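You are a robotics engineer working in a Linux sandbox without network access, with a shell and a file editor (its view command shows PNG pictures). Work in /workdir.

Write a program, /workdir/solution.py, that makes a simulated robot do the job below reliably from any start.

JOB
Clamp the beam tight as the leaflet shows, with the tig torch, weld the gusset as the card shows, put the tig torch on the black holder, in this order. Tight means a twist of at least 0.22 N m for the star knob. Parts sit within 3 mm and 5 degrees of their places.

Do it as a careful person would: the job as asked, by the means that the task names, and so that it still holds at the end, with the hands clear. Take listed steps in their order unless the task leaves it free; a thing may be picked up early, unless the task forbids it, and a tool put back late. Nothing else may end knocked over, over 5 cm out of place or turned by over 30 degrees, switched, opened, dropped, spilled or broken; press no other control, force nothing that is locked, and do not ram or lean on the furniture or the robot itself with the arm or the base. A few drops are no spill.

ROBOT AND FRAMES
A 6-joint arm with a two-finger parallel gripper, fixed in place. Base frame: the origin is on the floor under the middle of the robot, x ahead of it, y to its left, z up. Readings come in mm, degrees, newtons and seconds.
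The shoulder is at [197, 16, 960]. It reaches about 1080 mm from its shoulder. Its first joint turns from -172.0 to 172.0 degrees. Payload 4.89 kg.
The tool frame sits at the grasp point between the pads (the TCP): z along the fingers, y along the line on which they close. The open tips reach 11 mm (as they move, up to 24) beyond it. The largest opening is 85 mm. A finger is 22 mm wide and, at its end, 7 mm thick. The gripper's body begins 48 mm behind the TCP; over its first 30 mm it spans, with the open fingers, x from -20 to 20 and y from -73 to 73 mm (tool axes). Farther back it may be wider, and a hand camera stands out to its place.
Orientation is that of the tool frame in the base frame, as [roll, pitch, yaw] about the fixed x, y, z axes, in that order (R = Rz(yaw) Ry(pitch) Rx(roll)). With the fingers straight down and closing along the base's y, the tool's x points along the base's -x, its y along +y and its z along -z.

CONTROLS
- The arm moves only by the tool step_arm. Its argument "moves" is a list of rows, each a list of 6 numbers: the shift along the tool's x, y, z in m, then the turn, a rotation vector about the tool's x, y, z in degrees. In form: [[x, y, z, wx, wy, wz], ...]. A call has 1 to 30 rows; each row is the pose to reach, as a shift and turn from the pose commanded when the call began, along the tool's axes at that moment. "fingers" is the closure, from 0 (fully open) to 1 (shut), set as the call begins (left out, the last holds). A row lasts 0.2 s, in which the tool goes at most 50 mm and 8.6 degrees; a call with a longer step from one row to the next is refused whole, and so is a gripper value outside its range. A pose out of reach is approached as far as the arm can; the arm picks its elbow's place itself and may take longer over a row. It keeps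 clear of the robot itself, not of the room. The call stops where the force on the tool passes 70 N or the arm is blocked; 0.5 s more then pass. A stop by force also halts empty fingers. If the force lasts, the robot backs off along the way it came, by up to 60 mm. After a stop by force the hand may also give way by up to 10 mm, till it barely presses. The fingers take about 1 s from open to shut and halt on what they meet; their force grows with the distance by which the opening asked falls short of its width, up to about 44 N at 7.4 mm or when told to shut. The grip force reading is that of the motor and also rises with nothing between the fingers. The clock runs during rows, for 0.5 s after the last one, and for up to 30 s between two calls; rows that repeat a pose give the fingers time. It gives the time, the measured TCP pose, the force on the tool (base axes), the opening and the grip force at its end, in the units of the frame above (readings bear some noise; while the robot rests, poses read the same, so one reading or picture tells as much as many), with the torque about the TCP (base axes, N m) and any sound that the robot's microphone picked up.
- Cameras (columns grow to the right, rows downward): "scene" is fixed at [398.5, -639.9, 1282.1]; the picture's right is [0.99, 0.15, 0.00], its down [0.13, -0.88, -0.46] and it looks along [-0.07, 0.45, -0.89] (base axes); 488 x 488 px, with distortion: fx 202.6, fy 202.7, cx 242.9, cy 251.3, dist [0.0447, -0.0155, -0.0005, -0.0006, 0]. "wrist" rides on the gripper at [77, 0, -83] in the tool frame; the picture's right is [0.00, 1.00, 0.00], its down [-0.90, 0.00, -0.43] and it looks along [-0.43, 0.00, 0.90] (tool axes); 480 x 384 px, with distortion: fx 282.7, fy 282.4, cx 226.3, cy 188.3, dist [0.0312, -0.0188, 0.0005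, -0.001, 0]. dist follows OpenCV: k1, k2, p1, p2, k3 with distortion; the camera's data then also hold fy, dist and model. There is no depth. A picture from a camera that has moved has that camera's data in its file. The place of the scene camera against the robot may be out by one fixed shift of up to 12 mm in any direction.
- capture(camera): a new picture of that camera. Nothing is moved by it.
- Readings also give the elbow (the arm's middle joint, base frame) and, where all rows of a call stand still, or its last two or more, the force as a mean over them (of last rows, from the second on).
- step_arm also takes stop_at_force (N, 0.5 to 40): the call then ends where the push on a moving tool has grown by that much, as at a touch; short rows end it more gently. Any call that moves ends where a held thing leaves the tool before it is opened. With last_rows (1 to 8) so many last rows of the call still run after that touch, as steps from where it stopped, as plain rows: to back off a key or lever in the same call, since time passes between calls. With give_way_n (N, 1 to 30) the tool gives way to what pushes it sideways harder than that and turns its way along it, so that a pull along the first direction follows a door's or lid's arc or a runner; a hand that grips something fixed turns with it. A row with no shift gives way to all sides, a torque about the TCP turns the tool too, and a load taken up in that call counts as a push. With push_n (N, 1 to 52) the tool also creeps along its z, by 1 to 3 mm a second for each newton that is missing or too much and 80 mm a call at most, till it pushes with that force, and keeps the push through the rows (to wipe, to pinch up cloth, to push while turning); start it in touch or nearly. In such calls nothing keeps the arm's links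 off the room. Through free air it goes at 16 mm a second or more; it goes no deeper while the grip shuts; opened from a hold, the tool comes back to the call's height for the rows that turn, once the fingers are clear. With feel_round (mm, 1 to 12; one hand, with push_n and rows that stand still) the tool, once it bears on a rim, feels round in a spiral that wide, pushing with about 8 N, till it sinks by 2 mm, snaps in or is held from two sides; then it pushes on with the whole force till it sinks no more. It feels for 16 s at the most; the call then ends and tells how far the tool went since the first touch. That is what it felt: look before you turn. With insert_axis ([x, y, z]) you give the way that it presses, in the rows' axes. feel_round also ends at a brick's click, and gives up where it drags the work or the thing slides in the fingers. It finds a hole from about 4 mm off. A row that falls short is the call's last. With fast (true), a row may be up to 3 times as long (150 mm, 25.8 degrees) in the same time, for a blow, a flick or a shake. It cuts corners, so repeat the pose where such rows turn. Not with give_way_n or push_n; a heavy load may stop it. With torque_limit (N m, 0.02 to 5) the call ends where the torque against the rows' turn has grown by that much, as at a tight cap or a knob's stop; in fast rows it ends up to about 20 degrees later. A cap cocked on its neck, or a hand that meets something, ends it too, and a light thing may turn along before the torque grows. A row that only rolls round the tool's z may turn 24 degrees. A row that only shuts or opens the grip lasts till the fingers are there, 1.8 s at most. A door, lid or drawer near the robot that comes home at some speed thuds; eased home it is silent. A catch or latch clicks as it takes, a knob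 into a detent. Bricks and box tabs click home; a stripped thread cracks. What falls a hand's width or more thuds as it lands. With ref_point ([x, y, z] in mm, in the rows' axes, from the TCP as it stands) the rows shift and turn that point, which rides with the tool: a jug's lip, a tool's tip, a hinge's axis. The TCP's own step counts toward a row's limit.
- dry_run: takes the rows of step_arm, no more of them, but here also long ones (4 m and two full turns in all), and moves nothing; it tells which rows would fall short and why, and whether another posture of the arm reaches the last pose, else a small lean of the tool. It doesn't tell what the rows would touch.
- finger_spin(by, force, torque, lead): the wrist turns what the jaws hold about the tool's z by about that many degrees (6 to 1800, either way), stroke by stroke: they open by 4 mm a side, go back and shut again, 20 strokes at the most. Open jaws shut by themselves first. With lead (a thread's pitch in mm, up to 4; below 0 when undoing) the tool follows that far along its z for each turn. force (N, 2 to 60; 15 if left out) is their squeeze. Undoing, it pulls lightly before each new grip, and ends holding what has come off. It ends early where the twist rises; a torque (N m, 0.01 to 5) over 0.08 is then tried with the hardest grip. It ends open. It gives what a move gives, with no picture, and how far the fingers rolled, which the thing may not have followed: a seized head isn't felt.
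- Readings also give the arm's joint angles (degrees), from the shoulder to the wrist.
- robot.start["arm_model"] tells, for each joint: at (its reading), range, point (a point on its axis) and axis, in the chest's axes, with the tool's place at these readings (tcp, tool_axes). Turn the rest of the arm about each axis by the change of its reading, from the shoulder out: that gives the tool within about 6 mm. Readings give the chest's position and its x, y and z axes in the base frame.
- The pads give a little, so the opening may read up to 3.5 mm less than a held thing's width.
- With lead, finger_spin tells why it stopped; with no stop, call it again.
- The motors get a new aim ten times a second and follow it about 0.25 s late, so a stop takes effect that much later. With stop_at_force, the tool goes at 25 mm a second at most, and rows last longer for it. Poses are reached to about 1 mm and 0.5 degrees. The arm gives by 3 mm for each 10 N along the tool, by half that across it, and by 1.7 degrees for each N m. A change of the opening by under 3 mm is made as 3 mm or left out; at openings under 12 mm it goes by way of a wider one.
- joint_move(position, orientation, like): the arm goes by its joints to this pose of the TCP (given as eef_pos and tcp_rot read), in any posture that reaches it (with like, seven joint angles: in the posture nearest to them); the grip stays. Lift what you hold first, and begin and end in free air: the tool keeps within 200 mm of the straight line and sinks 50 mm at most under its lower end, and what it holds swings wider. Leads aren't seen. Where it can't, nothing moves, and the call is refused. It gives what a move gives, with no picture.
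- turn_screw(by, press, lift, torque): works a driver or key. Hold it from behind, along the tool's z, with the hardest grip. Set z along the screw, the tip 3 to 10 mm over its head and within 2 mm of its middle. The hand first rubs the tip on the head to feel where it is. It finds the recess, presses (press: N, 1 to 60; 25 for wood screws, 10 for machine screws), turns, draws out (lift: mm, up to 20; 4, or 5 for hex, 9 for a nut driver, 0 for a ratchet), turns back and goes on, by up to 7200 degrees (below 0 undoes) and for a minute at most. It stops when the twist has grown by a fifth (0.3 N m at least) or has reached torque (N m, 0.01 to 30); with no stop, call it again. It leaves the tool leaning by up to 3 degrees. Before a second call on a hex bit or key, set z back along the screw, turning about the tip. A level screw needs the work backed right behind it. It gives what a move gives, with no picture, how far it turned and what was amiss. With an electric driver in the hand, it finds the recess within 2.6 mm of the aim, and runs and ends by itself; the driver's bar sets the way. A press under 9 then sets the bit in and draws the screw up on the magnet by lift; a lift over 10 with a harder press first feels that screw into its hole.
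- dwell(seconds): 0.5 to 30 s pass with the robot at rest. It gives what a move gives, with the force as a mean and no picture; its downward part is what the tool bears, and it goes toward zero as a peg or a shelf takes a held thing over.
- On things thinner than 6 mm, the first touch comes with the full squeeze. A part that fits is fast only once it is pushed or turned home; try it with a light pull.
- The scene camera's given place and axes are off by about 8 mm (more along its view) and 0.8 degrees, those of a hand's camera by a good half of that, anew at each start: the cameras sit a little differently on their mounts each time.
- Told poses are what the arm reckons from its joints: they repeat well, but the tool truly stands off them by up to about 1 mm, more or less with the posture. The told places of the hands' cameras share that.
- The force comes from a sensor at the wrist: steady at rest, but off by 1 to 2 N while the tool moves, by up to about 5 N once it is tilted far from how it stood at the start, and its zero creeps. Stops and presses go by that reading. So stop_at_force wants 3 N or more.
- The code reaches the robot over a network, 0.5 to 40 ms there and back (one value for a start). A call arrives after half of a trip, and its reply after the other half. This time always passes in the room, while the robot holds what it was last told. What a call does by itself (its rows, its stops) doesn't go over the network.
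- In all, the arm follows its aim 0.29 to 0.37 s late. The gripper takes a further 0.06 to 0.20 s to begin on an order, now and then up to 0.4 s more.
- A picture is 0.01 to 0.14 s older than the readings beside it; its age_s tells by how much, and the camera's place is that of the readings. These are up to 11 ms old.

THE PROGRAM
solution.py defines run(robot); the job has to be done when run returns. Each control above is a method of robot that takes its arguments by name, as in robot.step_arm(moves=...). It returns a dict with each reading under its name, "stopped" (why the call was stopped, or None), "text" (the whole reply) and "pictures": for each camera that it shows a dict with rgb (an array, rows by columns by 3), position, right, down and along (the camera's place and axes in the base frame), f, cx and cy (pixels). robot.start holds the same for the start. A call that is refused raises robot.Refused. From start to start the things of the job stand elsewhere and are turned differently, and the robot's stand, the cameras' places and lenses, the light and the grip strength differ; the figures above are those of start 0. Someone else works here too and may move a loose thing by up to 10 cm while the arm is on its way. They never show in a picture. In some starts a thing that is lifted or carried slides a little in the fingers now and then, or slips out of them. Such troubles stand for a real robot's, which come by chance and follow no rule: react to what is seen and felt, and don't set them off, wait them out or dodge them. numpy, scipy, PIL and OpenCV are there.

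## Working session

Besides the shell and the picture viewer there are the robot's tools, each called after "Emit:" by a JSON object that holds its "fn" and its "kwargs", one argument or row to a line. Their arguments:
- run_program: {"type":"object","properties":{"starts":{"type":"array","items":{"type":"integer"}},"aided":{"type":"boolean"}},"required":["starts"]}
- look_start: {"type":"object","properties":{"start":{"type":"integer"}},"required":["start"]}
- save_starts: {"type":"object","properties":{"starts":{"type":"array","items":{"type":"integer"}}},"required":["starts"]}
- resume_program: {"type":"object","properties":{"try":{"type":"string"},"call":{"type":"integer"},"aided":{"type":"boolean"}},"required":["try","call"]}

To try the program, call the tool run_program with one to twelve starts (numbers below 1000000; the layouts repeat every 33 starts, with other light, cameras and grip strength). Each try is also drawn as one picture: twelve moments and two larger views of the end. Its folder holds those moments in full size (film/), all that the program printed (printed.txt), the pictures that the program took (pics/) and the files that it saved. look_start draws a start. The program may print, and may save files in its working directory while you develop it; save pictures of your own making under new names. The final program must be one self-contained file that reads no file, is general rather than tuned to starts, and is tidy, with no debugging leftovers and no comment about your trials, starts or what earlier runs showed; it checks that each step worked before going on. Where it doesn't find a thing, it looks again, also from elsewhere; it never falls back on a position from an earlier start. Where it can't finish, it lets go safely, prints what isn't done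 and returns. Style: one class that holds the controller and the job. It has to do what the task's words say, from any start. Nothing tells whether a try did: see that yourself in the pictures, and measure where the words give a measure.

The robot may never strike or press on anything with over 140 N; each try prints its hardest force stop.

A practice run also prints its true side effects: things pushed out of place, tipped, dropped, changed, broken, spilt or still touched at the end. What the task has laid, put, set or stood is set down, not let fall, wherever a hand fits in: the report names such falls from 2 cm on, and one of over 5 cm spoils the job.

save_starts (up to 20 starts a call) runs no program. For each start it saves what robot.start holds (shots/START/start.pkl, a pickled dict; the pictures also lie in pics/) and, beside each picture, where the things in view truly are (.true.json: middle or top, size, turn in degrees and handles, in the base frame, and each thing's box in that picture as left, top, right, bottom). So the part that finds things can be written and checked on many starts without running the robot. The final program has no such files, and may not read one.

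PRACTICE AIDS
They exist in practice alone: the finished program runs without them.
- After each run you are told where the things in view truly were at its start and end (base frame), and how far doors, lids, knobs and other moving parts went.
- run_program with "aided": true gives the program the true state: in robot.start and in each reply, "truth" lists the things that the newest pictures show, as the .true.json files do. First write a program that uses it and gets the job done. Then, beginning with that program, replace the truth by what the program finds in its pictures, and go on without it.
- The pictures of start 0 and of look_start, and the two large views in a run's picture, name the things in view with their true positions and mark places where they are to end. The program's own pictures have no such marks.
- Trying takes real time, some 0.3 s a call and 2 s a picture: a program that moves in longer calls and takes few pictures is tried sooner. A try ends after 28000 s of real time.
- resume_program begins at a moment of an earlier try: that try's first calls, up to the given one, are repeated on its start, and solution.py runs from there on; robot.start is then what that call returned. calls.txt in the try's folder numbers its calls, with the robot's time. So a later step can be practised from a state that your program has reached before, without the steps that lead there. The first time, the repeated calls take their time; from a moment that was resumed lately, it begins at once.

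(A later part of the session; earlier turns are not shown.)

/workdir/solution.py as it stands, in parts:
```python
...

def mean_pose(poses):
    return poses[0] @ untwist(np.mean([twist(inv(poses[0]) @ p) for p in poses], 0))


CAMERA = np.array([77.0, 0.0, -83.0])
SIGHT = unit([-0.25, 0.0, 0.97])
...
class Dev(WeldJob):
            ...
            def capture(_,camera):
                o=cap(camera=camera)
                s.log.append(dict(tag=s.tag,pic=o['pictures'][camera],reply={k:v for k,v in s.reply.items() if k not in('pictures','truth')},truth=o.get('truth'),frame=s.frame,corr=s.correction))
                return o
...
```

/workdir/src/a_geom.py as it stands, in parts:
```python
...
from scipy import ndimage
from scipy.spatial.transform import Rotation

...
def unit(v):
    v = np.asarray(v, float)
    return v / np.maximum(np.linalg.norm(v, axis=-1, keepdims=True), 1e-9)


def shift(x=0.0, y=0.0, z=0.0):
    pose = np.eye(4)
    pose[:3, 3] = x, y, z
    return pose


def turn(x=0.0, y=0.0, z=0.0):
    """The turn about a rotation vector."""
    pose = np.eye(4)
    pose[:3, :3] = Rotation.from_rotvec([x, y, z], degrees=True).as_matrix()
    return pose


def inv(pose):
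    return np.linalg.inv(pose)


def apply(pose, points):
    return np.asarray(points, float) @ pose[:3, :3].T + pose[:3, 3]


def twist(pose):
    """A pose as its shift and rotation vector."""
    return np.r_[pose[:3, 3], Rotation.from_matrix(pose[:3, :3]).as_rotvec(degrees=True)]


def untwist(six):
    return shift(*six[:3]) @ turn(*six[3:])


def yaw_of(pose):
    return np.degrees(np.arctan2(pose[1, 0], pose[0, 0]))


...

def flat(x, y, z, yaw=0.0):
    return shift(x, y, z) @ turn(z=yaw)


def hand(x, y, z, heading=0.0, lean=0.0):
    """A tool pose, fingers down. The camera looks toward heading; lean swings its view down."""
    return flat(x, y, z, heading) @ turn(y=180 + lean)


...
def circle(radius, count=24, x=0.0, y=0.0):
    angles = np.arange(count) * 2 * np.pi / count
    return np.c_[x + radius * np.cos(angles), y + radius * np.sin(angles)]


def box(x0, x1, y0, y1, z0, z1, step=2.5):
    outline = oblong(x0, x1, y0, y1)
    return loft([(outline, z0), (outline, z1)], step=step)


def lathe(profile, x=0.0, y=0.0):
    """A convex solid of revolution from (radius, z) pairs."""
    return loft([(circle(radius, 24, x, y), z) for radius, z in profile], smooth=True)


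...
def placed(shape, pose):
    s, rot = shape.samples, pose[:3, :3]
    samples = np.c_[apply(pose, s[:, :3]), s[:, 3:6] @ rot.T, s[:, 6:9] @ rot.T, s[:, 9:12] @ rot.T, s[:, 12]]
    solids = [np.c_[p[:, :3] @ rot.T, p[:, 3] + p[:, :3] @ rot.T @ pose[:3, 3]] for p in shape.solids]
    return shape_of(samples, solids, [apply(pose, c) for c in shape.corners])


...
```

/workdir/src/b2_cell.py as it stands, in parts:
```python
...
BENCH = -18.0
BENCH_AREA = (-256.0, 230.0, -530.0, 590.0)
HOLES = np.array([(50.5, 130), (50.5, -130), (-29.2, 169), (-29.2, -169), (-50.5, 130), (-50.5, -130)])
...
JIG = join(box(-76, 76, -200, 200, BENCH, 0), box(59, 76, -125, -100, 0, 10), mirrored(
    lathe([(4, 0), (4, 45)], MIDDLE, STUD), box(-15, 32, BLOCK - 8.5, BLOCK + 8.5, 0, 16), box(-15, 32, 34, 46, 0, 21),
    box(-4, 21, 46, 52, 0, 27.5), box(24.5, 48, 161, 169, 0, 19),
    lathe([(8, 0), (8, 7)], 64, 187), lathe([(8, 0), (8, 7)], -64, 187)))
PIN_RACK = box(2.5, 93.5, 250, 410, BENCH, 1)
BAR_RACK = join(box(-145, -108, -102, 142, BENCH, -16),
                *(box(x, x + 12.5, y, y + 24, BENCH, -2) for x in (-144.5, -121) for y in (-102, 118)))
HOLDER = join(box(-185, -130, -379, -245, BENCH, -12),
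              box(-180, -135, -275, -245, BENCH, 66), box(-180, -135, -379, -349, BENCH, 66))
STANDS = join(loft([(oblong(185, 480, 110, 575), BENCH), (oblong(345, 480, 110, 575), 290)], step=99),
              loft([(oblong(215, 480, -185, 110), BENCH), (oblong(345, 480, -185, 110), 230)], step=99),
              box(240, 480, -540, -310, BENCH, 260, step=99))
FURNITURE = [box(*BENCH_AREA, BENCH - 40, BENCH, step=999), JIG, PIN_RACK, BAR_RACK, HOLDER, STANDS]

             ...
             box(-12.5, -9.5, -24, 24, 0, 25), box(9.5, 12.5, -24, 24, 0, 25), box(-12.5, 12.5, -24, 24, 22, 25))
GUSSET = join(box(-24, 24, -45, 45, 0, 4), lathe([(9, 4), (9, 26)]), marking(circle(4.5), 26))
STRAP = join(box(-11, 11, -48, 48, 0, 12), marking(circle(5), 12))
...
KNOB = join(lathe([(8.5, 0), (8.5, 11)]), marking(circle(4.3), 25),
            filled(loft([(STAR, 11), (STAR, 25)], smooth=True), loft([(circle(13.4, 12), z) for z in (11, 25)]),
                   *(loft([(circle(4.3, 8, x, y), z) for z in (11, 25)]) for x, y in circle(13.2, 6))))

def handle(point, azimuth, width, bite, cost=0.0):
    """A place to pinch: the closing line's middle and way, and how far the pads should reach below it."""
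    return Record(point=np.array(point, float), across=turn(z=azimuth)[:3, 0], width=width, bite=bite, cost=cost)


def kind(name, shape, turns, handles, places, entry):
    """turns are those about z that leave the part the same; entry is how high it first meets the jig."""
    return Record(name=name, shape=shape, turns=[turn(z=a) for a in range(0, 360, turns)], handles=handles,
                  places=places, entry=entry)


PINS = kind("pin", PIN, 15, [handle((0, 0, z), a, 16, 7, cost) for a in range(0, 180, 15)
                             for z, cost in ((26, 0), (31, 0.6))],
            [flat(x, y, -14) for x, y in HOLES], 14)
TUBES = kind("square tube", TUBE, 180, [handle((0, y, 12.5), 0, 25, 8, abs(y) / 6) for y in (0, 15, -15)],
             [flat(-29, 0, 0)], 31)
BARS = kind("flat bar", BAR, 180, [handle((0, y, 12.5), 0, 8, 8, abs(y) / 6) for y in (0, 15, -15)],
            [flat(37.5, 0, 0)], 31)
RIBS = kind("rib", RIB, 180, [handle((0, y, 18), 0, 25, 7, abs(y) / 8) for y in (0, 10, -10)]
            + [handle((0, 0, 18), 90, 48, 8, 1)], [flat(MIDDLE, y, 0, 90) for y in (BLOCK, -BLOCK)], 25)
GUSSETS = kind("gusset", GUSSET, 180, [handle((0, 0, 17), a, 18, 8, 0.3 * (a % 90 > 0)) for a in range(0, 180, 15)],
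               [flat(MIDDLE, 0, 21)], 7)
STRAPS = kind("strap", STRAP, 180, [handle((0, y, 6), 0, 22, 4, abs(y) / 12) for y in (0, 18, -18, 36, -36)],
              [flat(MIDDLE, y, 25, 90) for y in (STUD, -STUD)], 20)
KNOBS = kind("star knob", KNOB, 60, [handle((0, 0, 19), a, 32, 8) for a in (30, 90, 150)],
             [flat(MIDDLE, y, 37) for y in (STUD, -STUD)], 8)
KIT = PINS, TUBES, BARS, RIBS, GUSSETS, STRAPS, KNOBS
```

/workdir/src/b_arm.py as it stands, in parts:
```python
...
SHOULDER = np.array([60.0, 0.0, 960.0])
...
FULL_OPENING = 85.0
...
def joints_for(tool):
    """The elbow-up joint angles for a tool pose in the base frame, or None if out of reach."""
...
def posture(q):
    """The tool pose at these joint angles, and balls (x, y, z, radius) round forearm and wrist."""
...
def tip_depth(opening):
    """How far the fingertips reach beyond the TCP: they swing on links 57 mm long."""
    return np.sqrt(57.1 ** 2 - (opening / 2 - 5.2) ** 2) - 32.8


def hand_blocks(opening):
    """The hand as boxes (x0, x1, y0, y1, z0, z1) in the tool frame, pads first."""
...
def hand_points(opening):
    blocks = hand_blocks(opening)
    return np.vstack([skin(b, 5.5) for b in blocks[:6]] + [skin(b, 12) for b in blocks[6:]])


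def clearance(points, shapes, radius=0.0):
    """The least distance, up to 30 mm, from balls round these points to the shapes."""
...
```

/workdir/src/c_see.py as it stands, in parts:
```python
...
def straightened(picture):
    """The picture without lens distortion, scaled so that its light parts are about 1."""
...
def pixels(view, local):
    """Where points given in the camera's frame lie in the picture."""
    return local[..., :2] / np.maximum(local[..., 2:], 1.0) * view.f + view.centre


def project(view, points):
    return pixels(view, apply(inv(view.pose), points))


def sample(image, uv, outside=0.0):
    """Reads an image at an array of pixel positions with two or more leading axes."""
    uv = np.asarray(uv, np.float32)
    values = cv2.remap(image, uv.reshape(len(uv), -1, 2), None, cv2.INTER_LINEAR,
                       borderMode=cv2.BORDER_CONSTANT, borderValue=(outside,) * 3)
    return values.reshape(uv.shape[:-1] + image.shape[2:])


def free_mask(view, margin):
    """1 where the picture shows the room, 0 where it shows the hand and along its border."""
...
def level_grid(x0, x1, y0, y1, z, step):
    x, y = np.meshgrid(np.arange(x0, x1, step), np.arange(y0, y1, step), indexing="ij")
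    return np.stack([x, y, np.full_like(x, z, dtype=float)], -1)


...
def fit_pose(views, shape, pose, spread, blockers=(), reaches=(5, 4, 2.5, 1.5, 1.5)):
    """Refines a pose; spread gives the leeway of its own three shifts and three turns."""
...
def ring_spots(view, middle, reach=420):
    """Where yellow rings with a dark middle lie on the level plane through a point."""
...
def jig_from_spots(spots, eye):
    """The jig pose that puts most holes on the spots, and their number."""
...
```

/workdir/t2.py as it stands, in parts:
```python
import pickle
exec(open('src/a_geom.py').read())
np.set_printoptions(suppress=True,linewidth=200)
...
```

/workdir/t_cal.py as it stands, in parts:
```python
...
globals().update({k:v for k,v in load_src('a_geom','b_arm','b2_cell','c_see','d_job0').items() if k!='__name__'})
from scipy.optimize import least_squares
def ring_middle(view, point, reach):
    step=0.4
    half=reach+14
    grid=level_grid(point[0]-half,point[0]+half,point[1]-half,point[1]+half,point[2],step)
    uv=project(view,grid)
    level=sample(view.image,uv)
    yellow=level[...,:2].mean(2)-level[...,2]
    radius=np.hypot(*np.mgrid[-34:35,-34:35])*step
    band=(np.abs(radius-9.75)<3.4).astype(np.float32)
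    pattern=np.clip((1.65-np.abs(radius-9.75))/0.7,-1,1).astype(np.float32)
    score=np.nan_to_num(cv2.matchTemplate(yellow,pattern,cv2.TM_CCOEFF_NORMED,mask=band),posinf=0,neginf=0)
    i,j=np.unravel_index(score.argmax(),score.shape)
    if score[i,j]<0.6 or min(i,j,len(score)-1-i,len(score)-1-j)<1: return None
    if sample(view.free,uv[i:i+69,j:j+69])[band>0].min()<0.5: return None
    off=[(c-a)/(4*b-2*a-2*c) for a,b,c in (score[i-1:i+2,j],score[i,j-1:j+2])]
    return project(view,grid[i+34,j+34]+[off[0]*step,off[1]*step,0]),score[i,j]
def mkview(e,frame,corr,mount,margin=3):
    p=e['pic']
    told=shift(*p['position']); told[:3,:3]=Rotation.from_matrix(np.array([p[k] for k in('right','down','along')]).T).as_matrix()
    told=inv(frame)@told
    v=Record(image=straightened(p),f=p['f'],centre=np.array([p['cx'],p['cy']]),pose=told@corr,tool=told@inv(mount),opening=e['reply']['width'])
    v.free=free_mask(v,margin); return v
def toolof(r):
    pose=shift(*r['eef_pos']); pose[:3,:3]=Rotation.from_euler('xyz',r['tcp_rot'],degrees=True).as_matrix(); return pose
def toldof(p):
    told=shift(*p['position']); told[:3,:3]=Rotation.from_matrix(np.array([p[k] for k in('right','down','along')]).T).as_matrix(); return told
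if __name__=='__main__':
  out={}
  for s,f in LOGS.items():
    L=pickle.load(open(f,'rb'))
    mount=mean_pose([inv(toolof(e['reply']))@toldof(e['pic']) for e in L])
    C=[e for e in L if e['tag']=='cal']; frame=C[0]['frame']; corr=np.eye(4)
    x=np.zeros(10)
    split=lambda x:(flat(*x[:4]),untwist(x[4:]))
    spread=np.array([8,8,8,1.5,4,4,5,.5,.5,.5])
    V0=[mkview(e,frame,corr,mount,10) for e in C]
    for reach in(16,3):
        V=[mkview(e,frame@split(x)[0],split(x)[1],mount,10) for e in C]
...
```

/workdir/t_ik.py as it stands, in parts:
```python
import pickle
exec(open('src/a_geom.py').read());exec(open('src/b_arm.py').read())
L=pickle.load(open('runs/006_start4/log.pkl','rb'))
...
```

View /workdir/v/a.png

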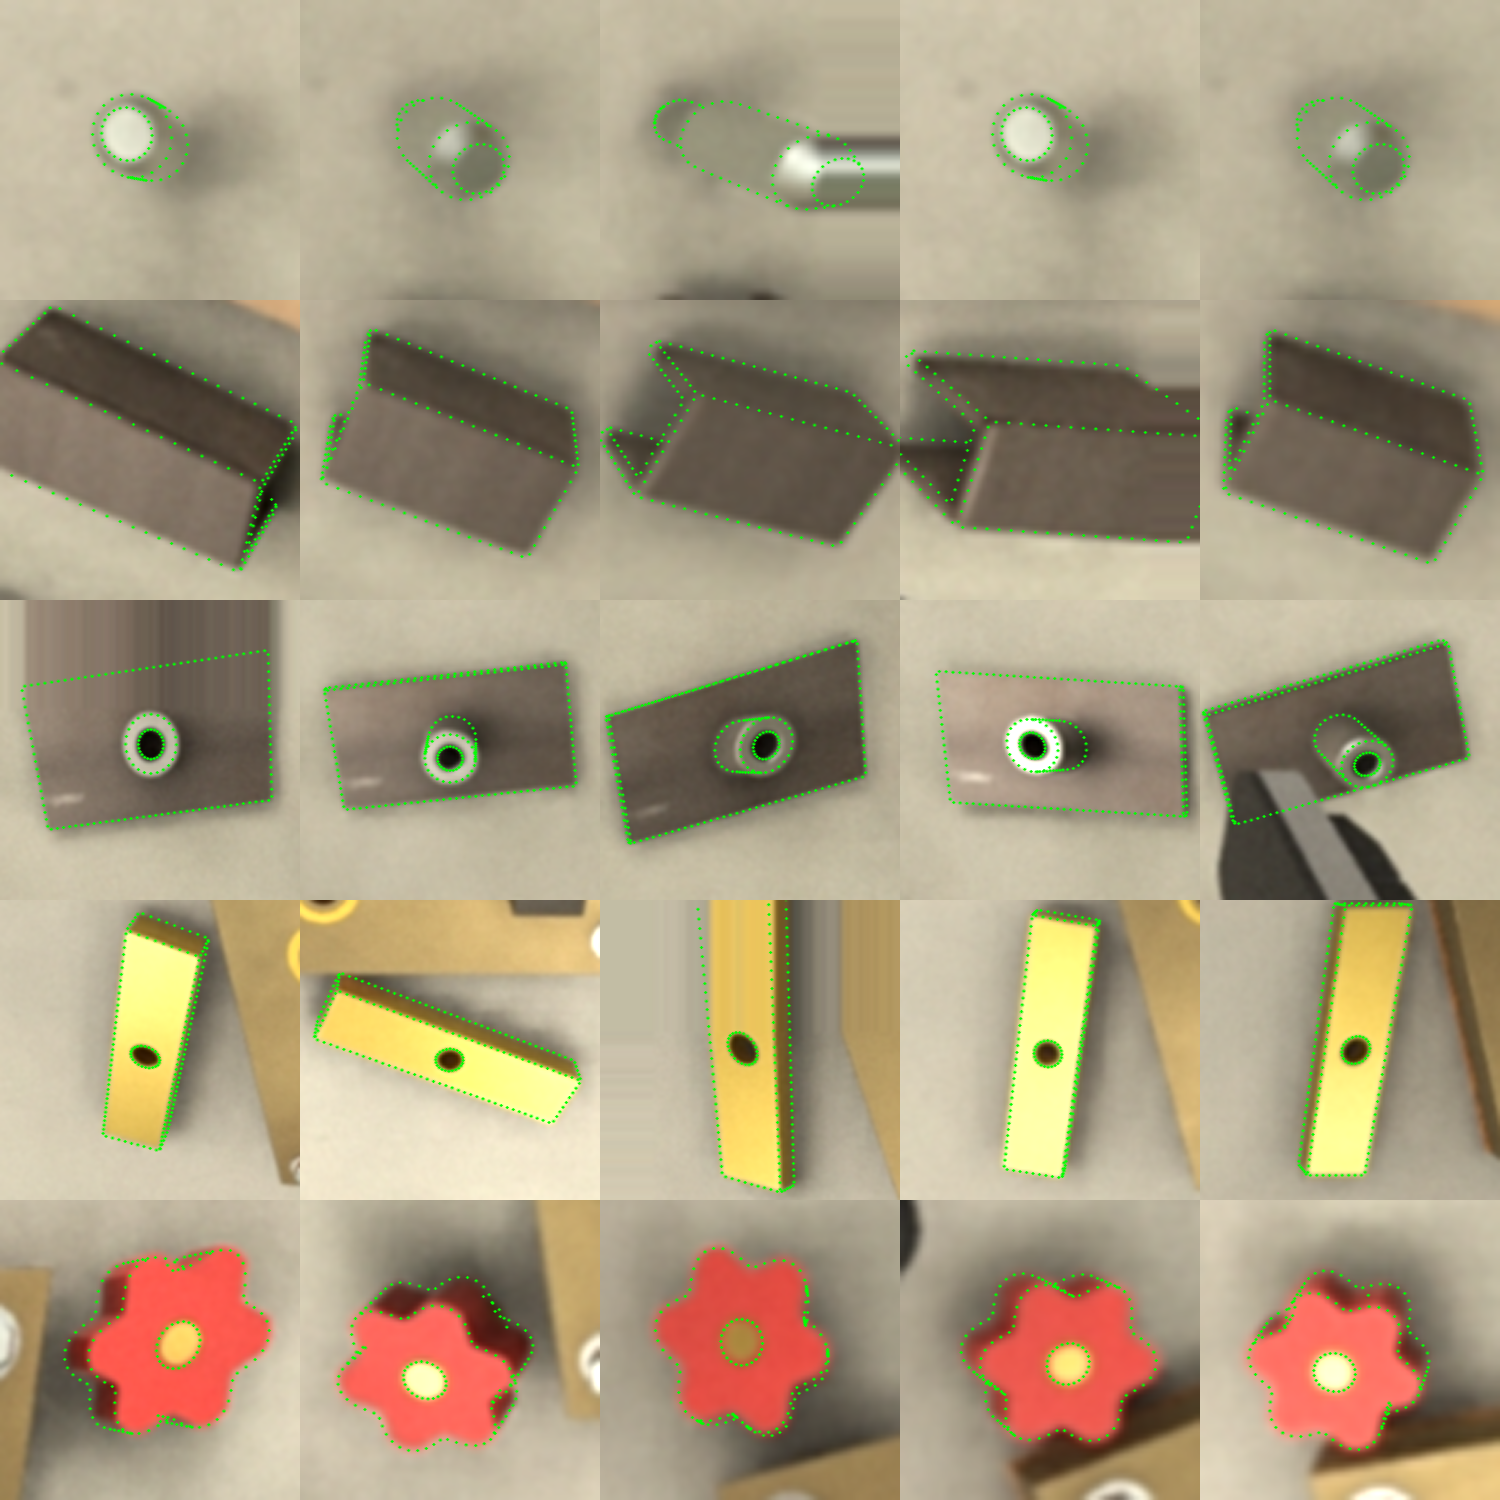

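```bash
cd /workdir && python3 - <<'EOF'
s=open('src/b2_cell.py').read()
s=s.replace("lathe([(9, 4), (9, 26)])","lathe([(10, 4), (10, 26)])").replace("handle((0, 0, 17), a, 18, 8","handle((0, 0, 17), a, 20, 8")
s=s.replace("circle(13.4, 12)","circle(13, 12)").replace("circle(4.3, 8, x, y)","circle(3.6, 8, x, y)").replace("circle(13.2, 6)","circle(13.6, 6)")
s=s.replace("FURNITURE = [box(*BENCH_AREA, BENCH - 40, BENCH, step=999), JIG, PIN_RACK, BAR_RACK, HOLDER, STANDS]","FURNITURE = [JIG, PIN_RACK, BAR_RACK, HOLDER, STANDS]\nTORCH_ROOM = box(-170, -145, -400, -205, 2, 94)")
s+='''

def thing(of_kind, pose):
    return Record(kind=of_kind, pose=pose, body=placed(of_kind.shape, pose))


def tilt(pose):
    """How far a pose's z axis is from the vertical."""
    return np.degrees(np.arccos(min(abs(pose[2, 2]), 1.0)))


def grips(part):
    """The ways to take a part, best first: the tool's pose, the part's pose in the tool, the opening."""
    found = []
    for h in part.kind.handles:
        across, point = part.pose[:3, :3] @ h.across, apply(part.pose, h.point)
        if abs(across[2]) > 0.2:
            continue
        square = np.degrees(np.arctan2(across[1], across[0])) + 90
        for flip, lean, less in product((0, 180), range(-60, 61, 10), (0, 2, 4, 6)):
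            bite, sine, cosine = h.bite - less, abs(np.sin(np.radians(lean))), np.cos(np.radians(lean))
            if bite < 2:
                continue
            inward = min(22, bite / max(sine, 1e-6)) / 2
            back = (bite - inward * sine) / cosine
            tool = hand(*point, square + flip, lean) @ shift(np.sign(lean) * (inward - 11), 0, back - tip_depth(h.width))
            found.append(Record(tool=tool, hold=inv(tool) @ part.pose, width=h.width,
                                cost=h.cost + 0.4 * less + (lean / 30) ** 2))
    return sorted(found, key=lambda g: g.cost)
'''
open('src/b2_cell.py','w').write(s)
s=open('src/b_arm.py').read()
s+='''

def hand_clearance(tool, opening, shapes):
    """The least distance from the hand to the shapes."""
    corners = apply(inv(tool), np.vstack([c for shape in shapes for c in shape.corners]))
    corners = corners[np.abs(corners).max(1) < 190]
    blocks = np.array(hand_blocks(opening))[:, None]
    poke = np.maximum(blocks[..., ::2] - corners, corners - blocks[..., 1::2]).max(2).min(initial=30)
    return min(poke, clearance(apply(tool, hand_points(round(opening))), shapes))
'''
open('src/b_arm.py','w').write(s)
s=open('src/c_see.py').read()
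s+='''

def ring_middle(view, point, reach):
    """The pixel at the middle of the yellow ring that lies near a point of the plate, or None."""
    step, half = 0.4, reach + 14
    grid = level_grid(point[0] - half, point[0] + half, point[1] - half, point[1] + half, point[2], step)
    uv = project(view, grid)
    level = sample(view.image, uv)
    off_ring = np.abs(np.hypot(*np.mgrid[-34:35, -34:35]) * step - 9.75).astype(np.float32)
    band = off_ring < 3.4
    score = cv2.matchTemplate(level[..., :2].mean(2) - level[..., 2], np.clip((1.65 - off_ring) / 0.7, -1, 1),
                              cv2.TM_CCOEFF_NORMED, mask=band.astype(np.float32))
    score = np.nan_to_num(score, posinf=0, neginf=0)
    i, j = np.unravel_index(score.argmax(), score.shape)
    if score[i, j] < 0.7 or min(i, j) == 0 or max(i, j) == len(score) - 1:
        return None
    if sample(view.free, uv[i:i + 69, j:j + 69])[band].min() < 0.5:
        return None
    fine = [step * (c - a) / (4 * b - 2 * a - 2 * c) for a, b, c in (score[i - 1:i + 2, j], score[i, j - 1:j + 2])]
    return project(view, grid[i + 34, j + 34] + [*fine, 0])


def calibrated(views):
    """The jig's pose and the camera's error on its mount that best explain the rings in the views."""
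    spread = np.array([8, 8, 8, 1.5, 4, 4, 5, 0.5, 0.5, 0.5])
    camera = lambda view, x: inv(flat(*x[:4])) @ view.pose @ untwist(x[4:])
    x = np.zeros(len(spread))
    for reach in (18, 4):
        seen = [(view, hole, ring_middle(Record(**{**vars(view), "pose": camera(view, x)}), hole, reach))
                for view in views for hole in np.c_[HOLES, np.zeros(len(HOLES))]]
        seen = [s for s in seen if s[2] is not None]
        if len(seen) < 10:
            return None
        misfit = lambda x: np.ravel([pixels(view, apply(inv(camera(view, x)), hole)) - uv for view, hole, uv in seen])
        x = least_squares(lambda x: np.r_[misfit(x) / 0.3, x / spread], x, loss="soft_l1").x
    return Record(jig=flat(*x[:4]), mount=untwist(x[4:]), error=np.median(np.abs(misfit(x))), count=len(seen))
'''
open('src/c_see.py','w').write(s)
s=open('src/a_geom.py').read()
s=s.replace("from scipy.spatial","from scipy.optimize import least_squares\nfrom scipy.spatial")
s=s.replace("def flat(",'''def mean_pose(poses):
    return poses[0] @ untwist(np.mean([twist(inv(poses[0]) @ p) for p in poses], 0))


def flat(''')
open('src/a_geom.py','w').write(s)
EOF
cat > src/d_job.py <<'EOF'


# -------------------------------------------------------------------------------------- the job

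CAMERA = np.array([77.0, 0.0, -83.0])
SIGHT = unit([-0.25, 0.0, 0.97])


class Unfinished(Exception):
    """The job can't go on."""


class WeldJob:
    """Holds the arm's state and what is known of the bench, and does the job."""

    def __init__(self, robot):
        self.robot, self.reply = robot, robot.start
        self.frame = np.eye(4)
        self.aim = self.tool()
        self.opening = FULL_OPENING
        self.mounts, self.correction, self.margin = [], np.eye(4), 20
        self.fixed, self.loose, self.seated, self.load = [], [], [], None

    # ---- moving

    def tool(self):
        pose = shift(*self.reply["eef_pos"])
        pose[:3, :3] = Rotation.from_euler("xyz", self.reply["tcp_rot"], degrees=True).as_matrix()
        return inv(self.frame) @ pose

    def joints(self, pose):
        return joints_for(self.frame @ pose)

    def send(self, poses, **options):
        """Goes through the poses, one a row, and tells whether it got to the last."""
        for first in range(0, len(poses), 30):
            batch = poses[first:first + 30]
            rows = [(twist(inv(self.aim) @ p) * [0.001, 0.001, 0.001, 1, 1, 1]).tolist() for p in batch]
            self.reply = self.robot.step_arm(moves=rows, **options)
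            if self.reply["stopped"] or "out of reach" in self.reply["text"]:
                self.aim = self.tool()
                return False
            self.aim = batch[-1]
        return True

    def glide(self, goal, step=20.0, **options):
        """Moves straight to a pose, by about step mm a row."""
        way = twist(inv(self.aim) @ goal)
        count = int(max(np.linalg.norm(way[:3]) / step, np.linalg.norm(way[3:]) / 6)) + 1
        return self.send([self.aim @ untwist(way * (k + 1) / count) for k in range(count)], **options)

    def rise(self, height, step=20.0, **options):
        return self.glide(shift(z=height) @ self.aim, step, **options)

    def settle(self, goal):
        """Trims the aim till the tool stands at a pose."""
        for _ in range(5):
            error = twist(inv(self.tool()) @ goal)
            if np.abs(error[:3]).max() < 0.35 and np.abs(error[3:]).max() < 0.2:
                break
            self.send([self.aim @ untwist(error)] * 2)

    def fingers(self, opening):
        """Opens the fingers that far; 0 shuts them on what is between them."""
        self.send([self.aim], fingers=float(np.clip(1 - opening / FULL_OPENING, 0, 1)))
        self.opening = opening or self.reply["width"]

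    def obstacles(self, but=None):
        return self.fixed + [t.body for t in self.loose + self.seated if t is not but]

    def room(self, tool, opening, shapes):
        """How much room hand and arm have in a pose; below 0 where it is blocked or out of reach."""
        q = self.joints(tool)
        if q is None:
            return -99.0
        if not shapes:
            return 30.0
        balls = posture(q)[1]
        centres = apply(inv(self.frame), balls[:, :3])
        if apply(tool, hand_points(round(opening)))[:, 2].min() < BENCH + 1.4 or centres[:, 2].min() < BENCH + 70:
            return -1.0
        return min(hand_clearance(tool, opening, shapes), clearance(centres, shapes, balls[:, 3]) - 5)

    def carried_points(self):
        return apply(self.load.hold, self.load.kind.shape.samples[::2, :3]) if self.load else np.zeros((0, 3))

    def raised(self, pose, level):
        """The pose lifted till hand and load are above a level, and drawn in as far as reach needs."""
        lowest = apply(pose, np.vstack([hand_points(round(self.opening)), self.carried_points()]))[:, 2].min()
        pose = shift(z=max(level - lowest, 0)) @ pose
        inward = turn(z=self.radial(pose[:3, 3]))[:3, 0] * -10
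        return next((p for p in (shift(*inward * k) @ pose for k in range(12)) if self.joints(p) is not None), None)

    def swing(self, start, goal):
        """The poses on the way from one pose to another as the joints turn evenly."""
        first, last = self.joints(start), self.joints(goal)
        pace = 28 if self.load else 44
        count = int(max(np.abs(last - first).max() / 8, np.linalg.norm(goal[:3, 3] - start[:3, 3]) / pace)) + 1
        while True:
            poses = [inv(self.frame) @ posture(q)[0] for q in np.linspace(first, last, count + 1)]
            steps = np.array([twist(inv(a) @ b) for a, b in zip(poses, poses[1:])]).reshape(-1, 2, 3)
            if (np.linalg.norm(steps, axis=2) < (pace, 8)).all():
                return poses
            count += 1 + count // 8

    def route(self, goal):
        """The lowest way to a pose that keeps clear of everything: up, across and down."""
        shapes, carried = self.obstacles(), self.carried_points()
        for level in (BENCH + 20, 20, 45, 65, 85, 110, 140, 190, 260, 330):
            start, end = self.raised(self.aim, level), self.raised(goal, level)
            if start is None or end is None:
                continue
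            poses = self.swing(start, end)
            checks = poses + [mean_pose(pair) for pair in zip(poses, poses[1:])]
            if all(self.room(p, self.opening, shapes) > 10 and (not self.load or clearance(apply(p, carried), shapes) > 10)
                   for p in checks):
                return line(self.aim, start, 20) + poses[1:] + line(end, goal, 20)
        raise Unfinished("there is no free way for the arm")

    def travel(self, goal):
        return self.send(self.route(goal))

    # ---- looking

    def look(self):
        picture = self.robot.capture(camera="wrist")["pictures"]["wrist"]
        told = shift(*picture["position"])
        told[:3, :3] = Rotation.from_matrix(np.array([picture[k] for k in ("right", "down", "along")]).T).as_matrix()
        told = inv(self.frame) @ told
        self.mounts.append(inv(self.tool()) @ told)
        view = Record(image=straightened(picture), f=picture["f"], centre=np.array([picture["cx"], picture["cy"]]),
                      pose=told @ self.correction, tool=told @ inv(mean_pose(self.mounts[:40])), opening=self.reply["width"])
        view.free = free_mask(view, self.margin)
        return view

    def radial(self, point):
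        """The heading that points from the shoulder to a point."""
        out = np.asarray(point) - apply(inv(self.frame), SHOULDER)
        return np.degrees(np.arctan2(out[1], out[0]))

    def viewpoint(self, point, distance, heading=None, lean=10):
        """A free pose from which the camera sees a point, as near to the heading and lean as can be."""
        heading = self.radial(point) if heading is None else heading
        options = [(abs(tip) + abs(off) / 2 + more / 3, distance + more, heading + off, lean + tip)
                   for tip in range(-60, 31, 10) for off in (0, -30, 30, -60, 60, -90, 90, 180) for more in (0, 50, 110)]
        shapes = self.obstacles()
        for _, away, toward, slant in sorted(options):
            pose = hand(*point, toward, slant) @ shift(*(-away * SIGHT - CAMERA))
            if -52 < slant < 45 and self.joints(shift(z=30) @ pose) is not None and self.room(pose, FULL_OPENING, shapes) > 20:
                return pose
        raise Unfinished("a place on the bench can't be seen")

    def look_at(self, point, distance, heading=None, lean=10):
        self.travel(self.viewpoint(point, distance, heading, lean))
        return self.look()

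    def find_jig(self):
        bearing = self.radial(self.aim[:3, 3])
        for radius, heading in product((720, 560, 880), sorted((0, -25, 25, -50, 50), key=lambda h: abs(h - bearing))):
            point = apply(flat(SHOULDER[0], 0, 760, heading), (radius, 0, 0))
            for needed, distance in ((3, 420), (6, 380)):
                view = self.look_at(point, distance, heading)
                jig, count = jig_from_spots(ring_spots(view, point), view.pose[:3, 3])
                if count >= 5:
                    return jig
                if count < needed:
                    break
                point, heading = jig[:3, 3], yaw_of(jig)
        raise Unfinished("the jig wasn't found")

    def move_frame(self, pose):
        self.frame, self.aim = self.frame @ pose, inv(pose) @ self.aim

    def calibrate(self):
        """Makes the jig the frame of all poses, and finds how the camera sits on its mount."""
        self.move_frame(self.find_jig())
        self.fixed = FURNITURE + [TORCH_ROOM]
        views = [self.look_at((x, y, 0), distance, heading, lean) for x, y, distance, heading, lean in (
            (-10, 140, 300, -90, 0), (-35, 145, 165, -90, 0), (-35, 145, 165, 0, 0), (-10, 140, 215, 0, 25),
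            (-35, 145, 165, 90, 0), (-10, 0, 330, 90, -10), (-35, -145, 165, 90, 0), (-35, -145, 165, 0, 0),
            (-10, -140, 215, 0, -25), (-35, -145, 165, -90, 0))]
        found = calibrated(views)
        if found is None or found.error > 0.6:
            raise Unfinished("the jig's rings couldn't be measured")
        self.move_frame(found.jig)
        self.correction, self.margin = found.mount, 4
        return found

    # ---- planning

    def fit_cost(self, tool, width, gaps, part, shapes):
        """How tight it is for the hand to come down round a part, and the opening for it; None if it can't."""
        if any(self.joints(shift(z=z) @ tool) is None for z in (-4, 0, 50)):
            return None
        options = []
        for gap in gaps:
            opening = max(width + 2 * gap, 14)
            room = self.room(tool, opening, shapes)
            if room > 1.2 and hand_clearance(tool, opening, [part]) > 1.2:
                room = min(room, *(self.room(shift(z=z) @ tool, opening, shapes) for z in (20, 45)))
                if room > 1.2:
                    options.append((0.6 * max(4.5 - room, 0) + 0.25 * (gaps[0] - gap), opening))
            if options and options[-1][0] < 0.01:
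                break
        return min(options, default=None)

    def plan(self, part, places, most_tilt=60):
        """The best grip that takes a part to one of the places, or None."""
        shapes, best, known = self.obstacles(but=part), None, {}
        for grip in grips(part):
            if best and grip.cost >= best.cost:
                break
            ends = [(place, place @ inv(grip.hold)) for place in places]
            ends = [(place, tool) for place, tool in ends if tool[2, 2] < 0 and tilt(tool) < most_tilt]
            taking = ends and self.fit_cost(grip.tool, grip.width, (7, 4.5, 2.5), part.body, shapes)
            if not taking:
                continue
            roll = self.joints(grip.tool)[5]
            for place, tool in ends:
                q = self.joints(tool)
                if q is None:
                    continue
                cost = grip.cost + taking[0] + (tilt(tool) / 30) ** 2 + (abs(roll) + abs(q[5]) + abs(q[5] - roll)) / 900
                if best and cost >= best.cost:
                    continue
                key = tool.round(1).tobytes()
                if key not in known:
                    known[key] = self.fit_cost(tool, grip.width, (4, 2.5), placed(part.kind.shape, place), shapes)
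                if known[key] and (not best or cost + known[key][0] < best.cost):
                    best = Record(part=part, grip=grip, opening=taking[1], place=place, release=known[key][1],
                                  cost=cost + known[key][0])
        return best

    def plan_seating(self, part, place):
        return self.plan(part, [place @ t for t in part.kind.turns], 2 if part.kind is KNOBS else 60)


def line(start, goal, step):
    """The poses on the straight way from one pose to another, about step mm apart."""
    way = twist(inv(start) @ goal)
    count = int(np.ceil(max(np.linalg.norm(way[:3]) / step, np.linalg.norm(way[3:]) / 6) - 1e-6))
    return [start @ untwist(way * (k + 1) / count) for k in range(count)]
EOF
cat > src/dev.py <<'EOF'
import pickle,time
np.set_printoptions(suppress=True,linewidth=200,precision=2)
NAMES={'locating pin':(PINS,22.5,0),'short square tube':(TUBES,12.5,90),'flat bar':(BARS,12.5,90),'channel rib':(RIBS,12.5,0),'gusset':(GUSSETS,13,90),'clamp strap':(STRAPS,6,0),'star knob':(KNOBS,12.5,0)}
class Dev(WeldJob):
    def __init__(s,robot):
        super().__init__(robot); s.log=[]; s.tag=''; s.truth=robot.start.get('truth'); s.ncall=0
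        class R:
            def __getattr__(_,k):
                f=getattr(robot,k)
                if not callable(f) or k=='Refused': return f
                def g(**a):
                    o=f(**a); s.ncall+=1
                    if k=='capture': s.truth=o.get('truth'); s.pic=o['pictures'][a['camera']]
                    elif k!='step_arm' or o['stopped'] or 'push_n' in a or 'heard' in o['text'] or 'sound' in o['text']: s.say('   reply',k,o['text'].replace('\n',' | ')[:700])
                    return o
                return g
        s.robot=R(); s.out=open('dev.txt','w')
    def say(s,*a): print(f'[{s.ncall} t={s.reply["t"]:.0f}]',*a,file=s.out,flush=True)
    def look(s):
        v=super().look()
        s.log.append(dict(tag=s.tag,call=s.ncall,pic=s.pic,pose=v.pose,tool=v.tool,opening=v.opening,frame=s.frame,truth=s.truth,hold=s.load.hold if s.load else None))
        return v
    def dump(s): pickle.dump(s.log,open('log.pkl','wb'))
    def true_things(s):
        out=[]
        for t in s.truth or []:
            if t['name'] in NAMES and 'centre' in t and t['tilt']<20:
                k,h,a=NAMES[t['name']]; out.append(thing(k,flat(*(apply(inv(s.frame),t['centre'])-[0,0,h]),t['yaw']+a-yaw_of(s.frame))))
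        return out
EOF
cat > src/run5.py <<'EOF'
def run(robot):
    a=Dev(robot)
    try: go(a)
    finally: a.dump()
def go(a):
    a.tag='cal'; f=a.calibrate(); a.say('cal',twist(f.mount),f.error,f.count,twist(a.frame))
    a.tag='torch'
    for p,d,h,l in(((-157,-215,30),150,0,-35),((-157,-300,50),190,0,-35),((-157,-300,70),170,0,10),((-157,-215,30),150,-90,-30),((-157,-360,50),170,90,-30)): a.look_at(p,d,h,l)
    a.tag='survey'
    for y in(-300,0,300):
        a.look_at((-20,y,0),450)
        for t in a.true_things():
            if not any(np.linalg.norm(t.pose[:3,3]-u.pose[:3,3])<5 for u in a.loose): a.loose.append(t)
    a.say(len(a.loose),'things')
    for k in KIT:
        for place in k.places:
            t0=time.time()
            plans=[p for p in(a.plan_seating(t,place) for t in a.loose if t.kind is k) if p]
            p=min(plans,key=lambda p:p.cost); part=p.part
            a.say('=====',k.name,place[:3,3],'from',twist(part.pose),'cost',round(p.cost,2),'open',p.opening,p.release,'plan s',round(time.time()-t0,1))
            a.tag='pre '+k.name
            a.fingers(85)
            mid=apply(part.pose,(0,0,12)); h=yaw_of(p.grip.tool)+180
            V=[a.look_at(apply(part.pose,(0,y,12)),190,h+90) for y in (-130,130)] if k in(TUBES,BARS) else [a.look_at(mid,175,h)]
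            near=min((t for t in a.true_things() if t.kind is k),key=lambda t:np.linalg.norm(t.pose[:3,3]-part.pose[:3,3]))
            if np.linalg.norm(near.pose[:3,3]-part.pose[:3,3])>3: a.say('MOVED?',twist(near.pose)); part.pose=near.pose
            f=fit_pose(V,k.shape,part.pose,[3,3,0.3,0,0,0 if k is PINS else 15 if k is KNOBS else 3],[q for s in a.obstacles(part) for q in s.solids])
            a.say('refit',twist(inv(part.pose)@f.pose),round(f.support,2))
            part.pose=f.pose; part.body=placed(k.shape,f.pose)
            p=a.plan_seating(part,place)
            a.fingers(p.opening); a.travel(shift(z=35)@p.grip.tool)
            ok=a.glide(p.grip.tool,4,stop_at_force=7)
            a.fingers(0); a.say('gripped',ok,a.reply['width'],a.reply['grip_force'],a.reply['wrist_force'],'err',twist(inv(p.grip.tool)@a.tool()))
            a.loose.remove(part); a.load=Record(kind=k,hold=inv(a.tool())@part.pose)
            a.load.hold[1,3]=p.grip.hold[1,3]
            above=lambda h:shift(z=h)@p.place@inv(a.load.hold)
            a.travel(above(k.entry+12)); a.tag='held '+k.name
            v=a.look()
            f=fit_pose([v],k.shape,v.tool@a.load.hold,[2,2,2,3,3,0 if k is PINS else 3],reaches=(10,7,4,2.5,1.5))
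            a.say('in hand',twist(inv(v.tool@a.load.hold)@f.pose),round(f.support,2),round(f.seen),'w',a.reply['width'],'F',a.reply['wrist_force'],a.reply['wrist_torque'])
            d=np.clip(f.pose[:3,3]-(v.tool@a.load.hold)[:3,3],-4,4)
            if k in(PINS,GUSSETS,STRAPS,KNOBS,RIBS): a.load.hold=inv(v.tool)@shift(d[0],d[1],0)@v.tool@a.load.hold
            a.glide(above(k.entry+2.5)); e0=a.tool()[:3,3]-above(k.entry+2.5)[:3,3]; n=a.ncall
            a.settle(above(k.entry+2.5)); a.say('settle',e0,a.ncall-n,a.tool()[:3,3]-above(k.entry+2.5)[:3,3])
            a.rise(-k.entry-5.5,1.5,stop_at_force=6)
            off=lambda:twist(inv(p.place)@a.tool()@a.load.hold)
            a.say('down',off(),'F',a.reply['wrist_force'],a.reply['wrist_torque'])
            if off()[2]>2 :
                a.send([a.aim]*3,push_n=15,feel_round=4); a.aim=a.tool()
                a.say('felt',off(),'F',a.reply['wrist_force'])
            a.tag='down '+k.name; a.look()
            if k is KNOBS:
                for i in range(3):
                    a.reply=a.robot.finger_spin(by=1440,force=25,torque=0.4,lead=1.25); a.aim=a.tool(); a.say('spun',off())
                    if 'twist' in a.reply['text']: break
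            a.fingers(p.release if k is not KNOBS else 46); a.load=None
            a.seated.append(thing(k,p.place)); a.rise(50); a.fingers(85); a.tag='after '+k.name; a.look()
            a.say('truth',[twist(inv(p.place)@t.pose) for t in a.true_things() if t.kind is k and np.linalg.norm(t.pose[:3,3]-place[:3,3])<30])
EOF
cat > mk.sh <<'EOF'
#!/bin/bash
cd /workdir/src; cat a_geom.py b_arm.py b2_cell.py c_see.py d_job.py "$@" > ../solution.py; cd ..; python3 -c "import solution"
EOF
chmod +x mk.sh; ./mk.sh dev.py run5.py
python3 - <<'EOF'
import sys; sys.path.insert(0,'/workdir')
from solution import *
# check the pad offset sign in grips(): the handle point must lie bite above the lowest pad corner
p=thing(STRAPS,flat(0,0,0))
for g in grips(p)[:60:6]:
    pts=apply(g.tool,hand_points(22)); print(round(tilt(g.tool)),round(g.cost,2),pts[:,2].min().round(2),g.hold[:3,3].round(1))
EOF
```

```text
0 0.0 2.0 [ 0.  0. 26.]
20 0.44 -1.52 [-3.1  0.  27.5]
10 0.91 2.18 [-4.2  0.  28.9]
30 1.0 -5.0 [-4.   0.  26.9]
0 1.5 2.0 [18. -0. 26.]
10 1.61 2.0 [-16.7   0.   30.9]
40 1.78 -8.14 [-4. -0. 26.]
30 1.8 -5.0 [-6.  0. 28.]
20 1.94 -1.52 [-20.    0.   33.7]
0 2.3 4.0 [-18.   0.  28.]
```

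```bash
cd /workdir && sed -i 's/np.sign(lean) \* (inward - 11)/np.sign(lean) * (11 - inward)/' src/b2_cell.py && ./mk.sh dev.py run5.py && python3 - <<'EOF'
import sys; sys.path.insert(0,'/workdir')
from solution import *
p=thing(STRAPS,flat(0,0,0))
for g in grips(p)[:60:6]:
    pts=apply(g.tool,hand_points(22)); print(round(tilt(g.tool)),round(g.cost,2),pts[:,2].min().round(2),g.hold[:3,3].round(1))
EOF
```

```text
0 0.0 2.0 [ 0.  0. 26.]
20 0.44 2.0 [ 7.2  0.  27.5]
10 0.91 4.0 [ 6.3  0.  28.9]
30 1.0 2.0 [10.   0.  26.9]
0 1.5 2.0 [18. -0. 26.]
10 1.61 2.0 [-16.7   0.   30.9]
40 1.78 2.0 [11.7  0.  26. ]
30 1.8 4.0 [12.  0. 28.]
20 1.94 2.0 [-9.7  0.  33.7]
0 2.3 4.0 [-18.   0.  28.]
```

Emit:
{"fn": "run_program", "kwargs": {
  "starts": [5],
  "aided": true
}}

```text
start 5: the program crashed; ended at 169 s after 87 calls; force stops 0; side effects: jig pin is still touched; picture: runs/011_start5/film.png
truly, at the start (base frame, mm): locating pin middle [967.0, 124.0, 762.0], turned 9.0 degrees; locating pin middle [963.0, -9.0, 762.0], turned -35.0 degrees; locating pin middle [959.0, 203.0, 762.0], turned 35.0 degrees; locating pin middle [765.0, 113.0, 762.0], turned 23.0 degrees; locating pin middle [985.0, -108.0, 762.0], turned 79.0 degrees; locating pin middle [956.0, -198.0, 762.0], turned 146.0 degrees; short square tube middle [663.0, -175.0, 752.0], turned -92.0 degrees; flat bar middle [725.0, -130.0, 756.0], turned -90.0 degrees; channel rib middle [926.0, 322.0, 752.0], turned 108.0 degrees; channel rib middle [698.0, 172.0, 752.0], turned -11.0 degrees; gusset middle [685.0, 298.0, 753.0], turned 15.0 degrees; clamp strap middle [942.0, -395.0, 746.0], turned 109.0 degrees; star knob middle [786.0, -408.0, 752.0], turned -57.0 degrees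; star knob middle [1009.0, -187.0, 752.0], turned -140.0 degrees; tig torch middle [695.0, -447.0, 805.0], turned -90.0 degrees; black holder top [695.0, -445.0, 760.0], turned 90.0 degrees
truly, at the end (base frame, mm): locating pin middle [959.0, 203.0, 762.0], turned 35.0 degrees; locating pin middle [765.0, 115.0, 763.0], turned 23.0 degrees; locating pin middle [985.0, -108.0, 762.0], turned 79.0 degrees; locating pin middle [956.0, -198.0, 762.0], turned 146.0 degrees; short square tube middle [663.0, -175.0, 752.0], turned -92.0 degrees; flat bar middle [725.0, -130.0, 756.0], turned -90.0 degrees; channel rib middle [926.0, 322.0, 752.0], turned 108.0 degrees; channel rib middle [698.0, 172.0, 752.0], turned -11.0 degrees; gusset middle [685.0, 298.0, 753.0], turned 15.0 degrees; clamp strap middle [942.0, -395.0, 746.0], turned 109.0 degrees; star knob middle [786.0, -408.0, 752.0], turned -57.0 degrees; star knob middle [1009.0, -187.0, 752.0], turned -140.0 degrees; tig torch middle [695.0, -447.0, 805.0], turned -90.0 degrees; black holder top [695.0, -445.0, 760.0], turned 90.0 degrees; leaflet middle [1139.0, 176.0, 873.0], turned -93.0 degrees
Traceback (most recent call last):
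  File "solution.py", line 836, in run
    try: go(a)
         ~~^^^
  File "solution.py", line 867, in go
    a.loose.remove(part); a.load=Record(kind=k,hold=inv(a.tool())@part.pose)
    ~~~~~~~~~~~~~~^^^^^^
ValueError: The truth value of an array with more than one element is ambiguous. Use a.any() or a.all()
```

```bash
cd /workdir && cat runs/011_start5/dev.txt; sed -i 's/a.loose.remove(part);/a.loose=[t for t in a.loose if t is not part];/' src/run5.py && ./mk.sh dev.py run5.py
```

```text
[26 t=35] cal [ 5.27 -0.88  6.66  0.12  0.24 -0.07] 0.07439410131507884 31 [ 851.88 -150.21  758.19    0.      0.      0.01]
[43 t=68] 15 things
[43 t=68] ===== pin [ 50.5 130.  -14. ] from [115.17 274.19 -18.69   0.     0.     8.99] cost 0.02 open 30 24 plan s 7.0
[46 t=78] refit [ 0.32 -0.48  0.    0.    0.   -0.  ] 0.6
[50 t=87] gripped True 16.1 37.7 [0.3, 0.2, 0.4] err [-0.46 -0.1  -1.06 -0.03 -0.1  -0.2 ]
[52 t=89] in hand [-0.64 -0.06  0.79  0.3   0.06  0.  ] 0.61 37 w 16.1 F [0.7, 0.4, -0.5] [-0.04, 0.11, 0.01]
[53 t=90] settle [ 0.05 -0.35  0.31] 0 [ 0.05 -0.35  0.31]
[54 t=90]    reply step_arm t: 94.1 | eef_pos: [899.8, -20.1, 790.4] | tcp_rot: [-180.0, 10.1, -179.7] | wrist_force: [0.5, 0.0, 0.7] | wrist_torque: [0.02, 0.07, 0.03] | width: 16.1 | grip_force: 37.9 | joint angles: [-11.1, 54.7, 0.0, 64.9, 129.5, 88.0, -11.3] | elbow: [402.2, -60.0, 1205.1] | joints allow a turn about the tool's z of: [180.0, -160.0] | chest position: [-0.1, 0.0, 959.9] | chest axes: [[1.0, 0.0, 0.0], [0.0, 1.0, 0.0], [0.0, 0.0, 1.0]] | stopped in row 13: the force on the tool changed by as much as was asked; the commanded pose now lies on the row's line, as far along as the tool got
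[54 t=94] down [-0.15  0.06  0.31  0.    0.    0.09] F [0.5, 0.0, 0.7] [0.02, 0.07, 0.03]
[59 t=99] truth [array([-0.35,  0.2 ,  0.31,  0.  ,  0.  , -0.01])]
[59 t=99] ===== pin [  50.5 -130.   -14. ] from [111.15 141.19 -18.69   0.     0.   -35.01] cost 0.5 open 30 24 plan s 22.8
[62 t=124] refit [0.7  0.37 0.02 0.   0.   0.  ] 0.62
[66 t=135] gripped True 15.7 37.5 [0.2, 0.2, 0.3] err [-0.16 -0.4   0.15 -0.1  -0.1   0.3 ]
[68 t=139] in hand [-0.01 -0.29  0.71  0.    0.31 -0.  ] 0.63 33 w 15.7 F [0.5, 0.4, -0.3] [-0.06, 0.08, 0.03]
[74 t=146] settle [-0.12 -0.26  0.02] 5 [-1.02 -0.26  0.22]
[75 t=146]    reply step_arm t: 149.5 | eef_pos: [902.3, -280.2, 787.4] | tcp_rot: [179.9, 0.1, -150.0] | wrist_force: [0.3, -0.3, 0.6] | wrist_torque: [0.03, 0.04, 0.01] | width: 15.7 | grip_force: 37.6 | joint angles: [-27.1, 68.4, 0.0, 34.5, 102.8, 89.9, -57.1] | elbow: [415.0, -174.2, 1117.0] | joints allow a turn about the tool's z of: [230.0, -110.0] | chest position: [-0.1, 0.0, 959.9] | chest axes: [[1.0, 0.0, 0.0], [0.0, 1.0, 0.0], [0.0, 0.0, 1.0]] | stopped in row 14: the force on the tool changed by as much as was asked; the commanded pose now lies on the row's line, as far along as the tool got
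[75 t=150] down [-0.24 -0.44  0.12 -0.   -0.    0.29] F [0.3, -0.3, 0.6] [0.03, 0.04, 0.01]
[80 t=154] truth [array([-0.44, -0.03,  0.31,  0.  ,  0.  ,  0.99])]
[80 t=154] ===== pin [-29.2 169.  -14. ] from [-86.83 263.22 -18.69   0.     0.    22.99] cost 0.01 open 30 24 plan s 3.2
[83 t=161] refit [ 0.55 -0.13  0.01  0.    0.   -0.  ] 0.6
[87 t=169] gripped True 15.7 37.5 [0.0, -0.3, 0.3] err [-1.87  1.55  0.54  0.1   0.1   0.5 ]
```

Emit:
{"fn": "run_program", "kwargs": {
  "starts": [7],
  "aided": true
}}

```text
start 7: the program ran to its end; ended at 1014 s after 360 calls; force stops 0; side effects: none; picture: runs/012_start7/film.png
truly, at the start (base frame, mm): locating pin middle [776.0, 116.0, 762.0], turned -71.0 degrees; locating pin middle [363.0, -118.0, 762.0], turned -2.0 degrees; locating pin middle [707.0, 119.0, 762.0], turned -121.0 degrees; locating pin middle [615.0, 225.0, 762.0], turned -146.0 degrees; locating pin middle [708.0, 267.0, 762.0], turned 86.0 degrees; locating pin middle [762.0, -258.0, 762.0], turned -20.0 degrees; short square tube middle [418.0, -185.0, 752.0], turned -91.0 degrees; flat bar middle [567.0, 25.0, 752.0], turned -178.0 degrees; channel rib middle [371.0, 79.0, 752.0], turned 9.0 degrees; channel rib middle [507.0, 98.0, 752.0], turned -34.0 degrees; gusset middle [542.0, 246.0, 753.0], turned -51.0 degrees; clamp strap middle [532.0, -491.0, 746.0], turned -57.0 degrees; clamp strap middle [652.0, -501.0, 746.0], turned -102.0 degrees; star knob middle [706.0, -386.0, 752.0], turned 128.0 degrees; star knob middle [469.0, -354.0, 752.0], turned 179.0 degrees; tig torch middle [445.0, -497.0, 805.0], turned -90.0 degrees
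truly, at the end (base frame, mm): locating pin middle [573.0, -31.0, 767.0], turned -90.0 degrees; locating pin middle [652.0, -330.0, 767.0], turned 1.0 degrees; locating pin middle [551.0, -70.0, 767.0], turned -150.0 degrees; locating pin middle [551.0, -330.0, 767.0], turned 165.0 degrees; locating pin middle [572.0, -369.0, 767.0], turned -60.0 degrees; short square tube middle [397.0, -234.0, 752.0], turned -95.0 degrees; flat bar middle [640.0, -199.0, 770.0], turned 90.0 degrees; channel rib middle [611.0, -345.0, 770.0], turned -90.0 degrees; channel rib middle [610.0, -55.0, 770.0], turned -90.0 degrees; gusset middle [542.0, 242.0, 753.0], turned -48.0 degrees; clamp strap middle [610.0, -305.0, 785.0], turned 90.0 degrees; clamp strap middle [610.0, -95.0, 785.0], turned -91.0 degrees; star knob middle [610.0, -305.0, 806.0], turned -68.0 degrees; star knob middle [610.0, -95.0, 805.0], turned -124.0 degrees; tig torch middle [445.0, -497.0, 805.0], turned -90.0 degrees; black holder top [445.0, -495.0, 760.0], turned 90.0 degrees
```

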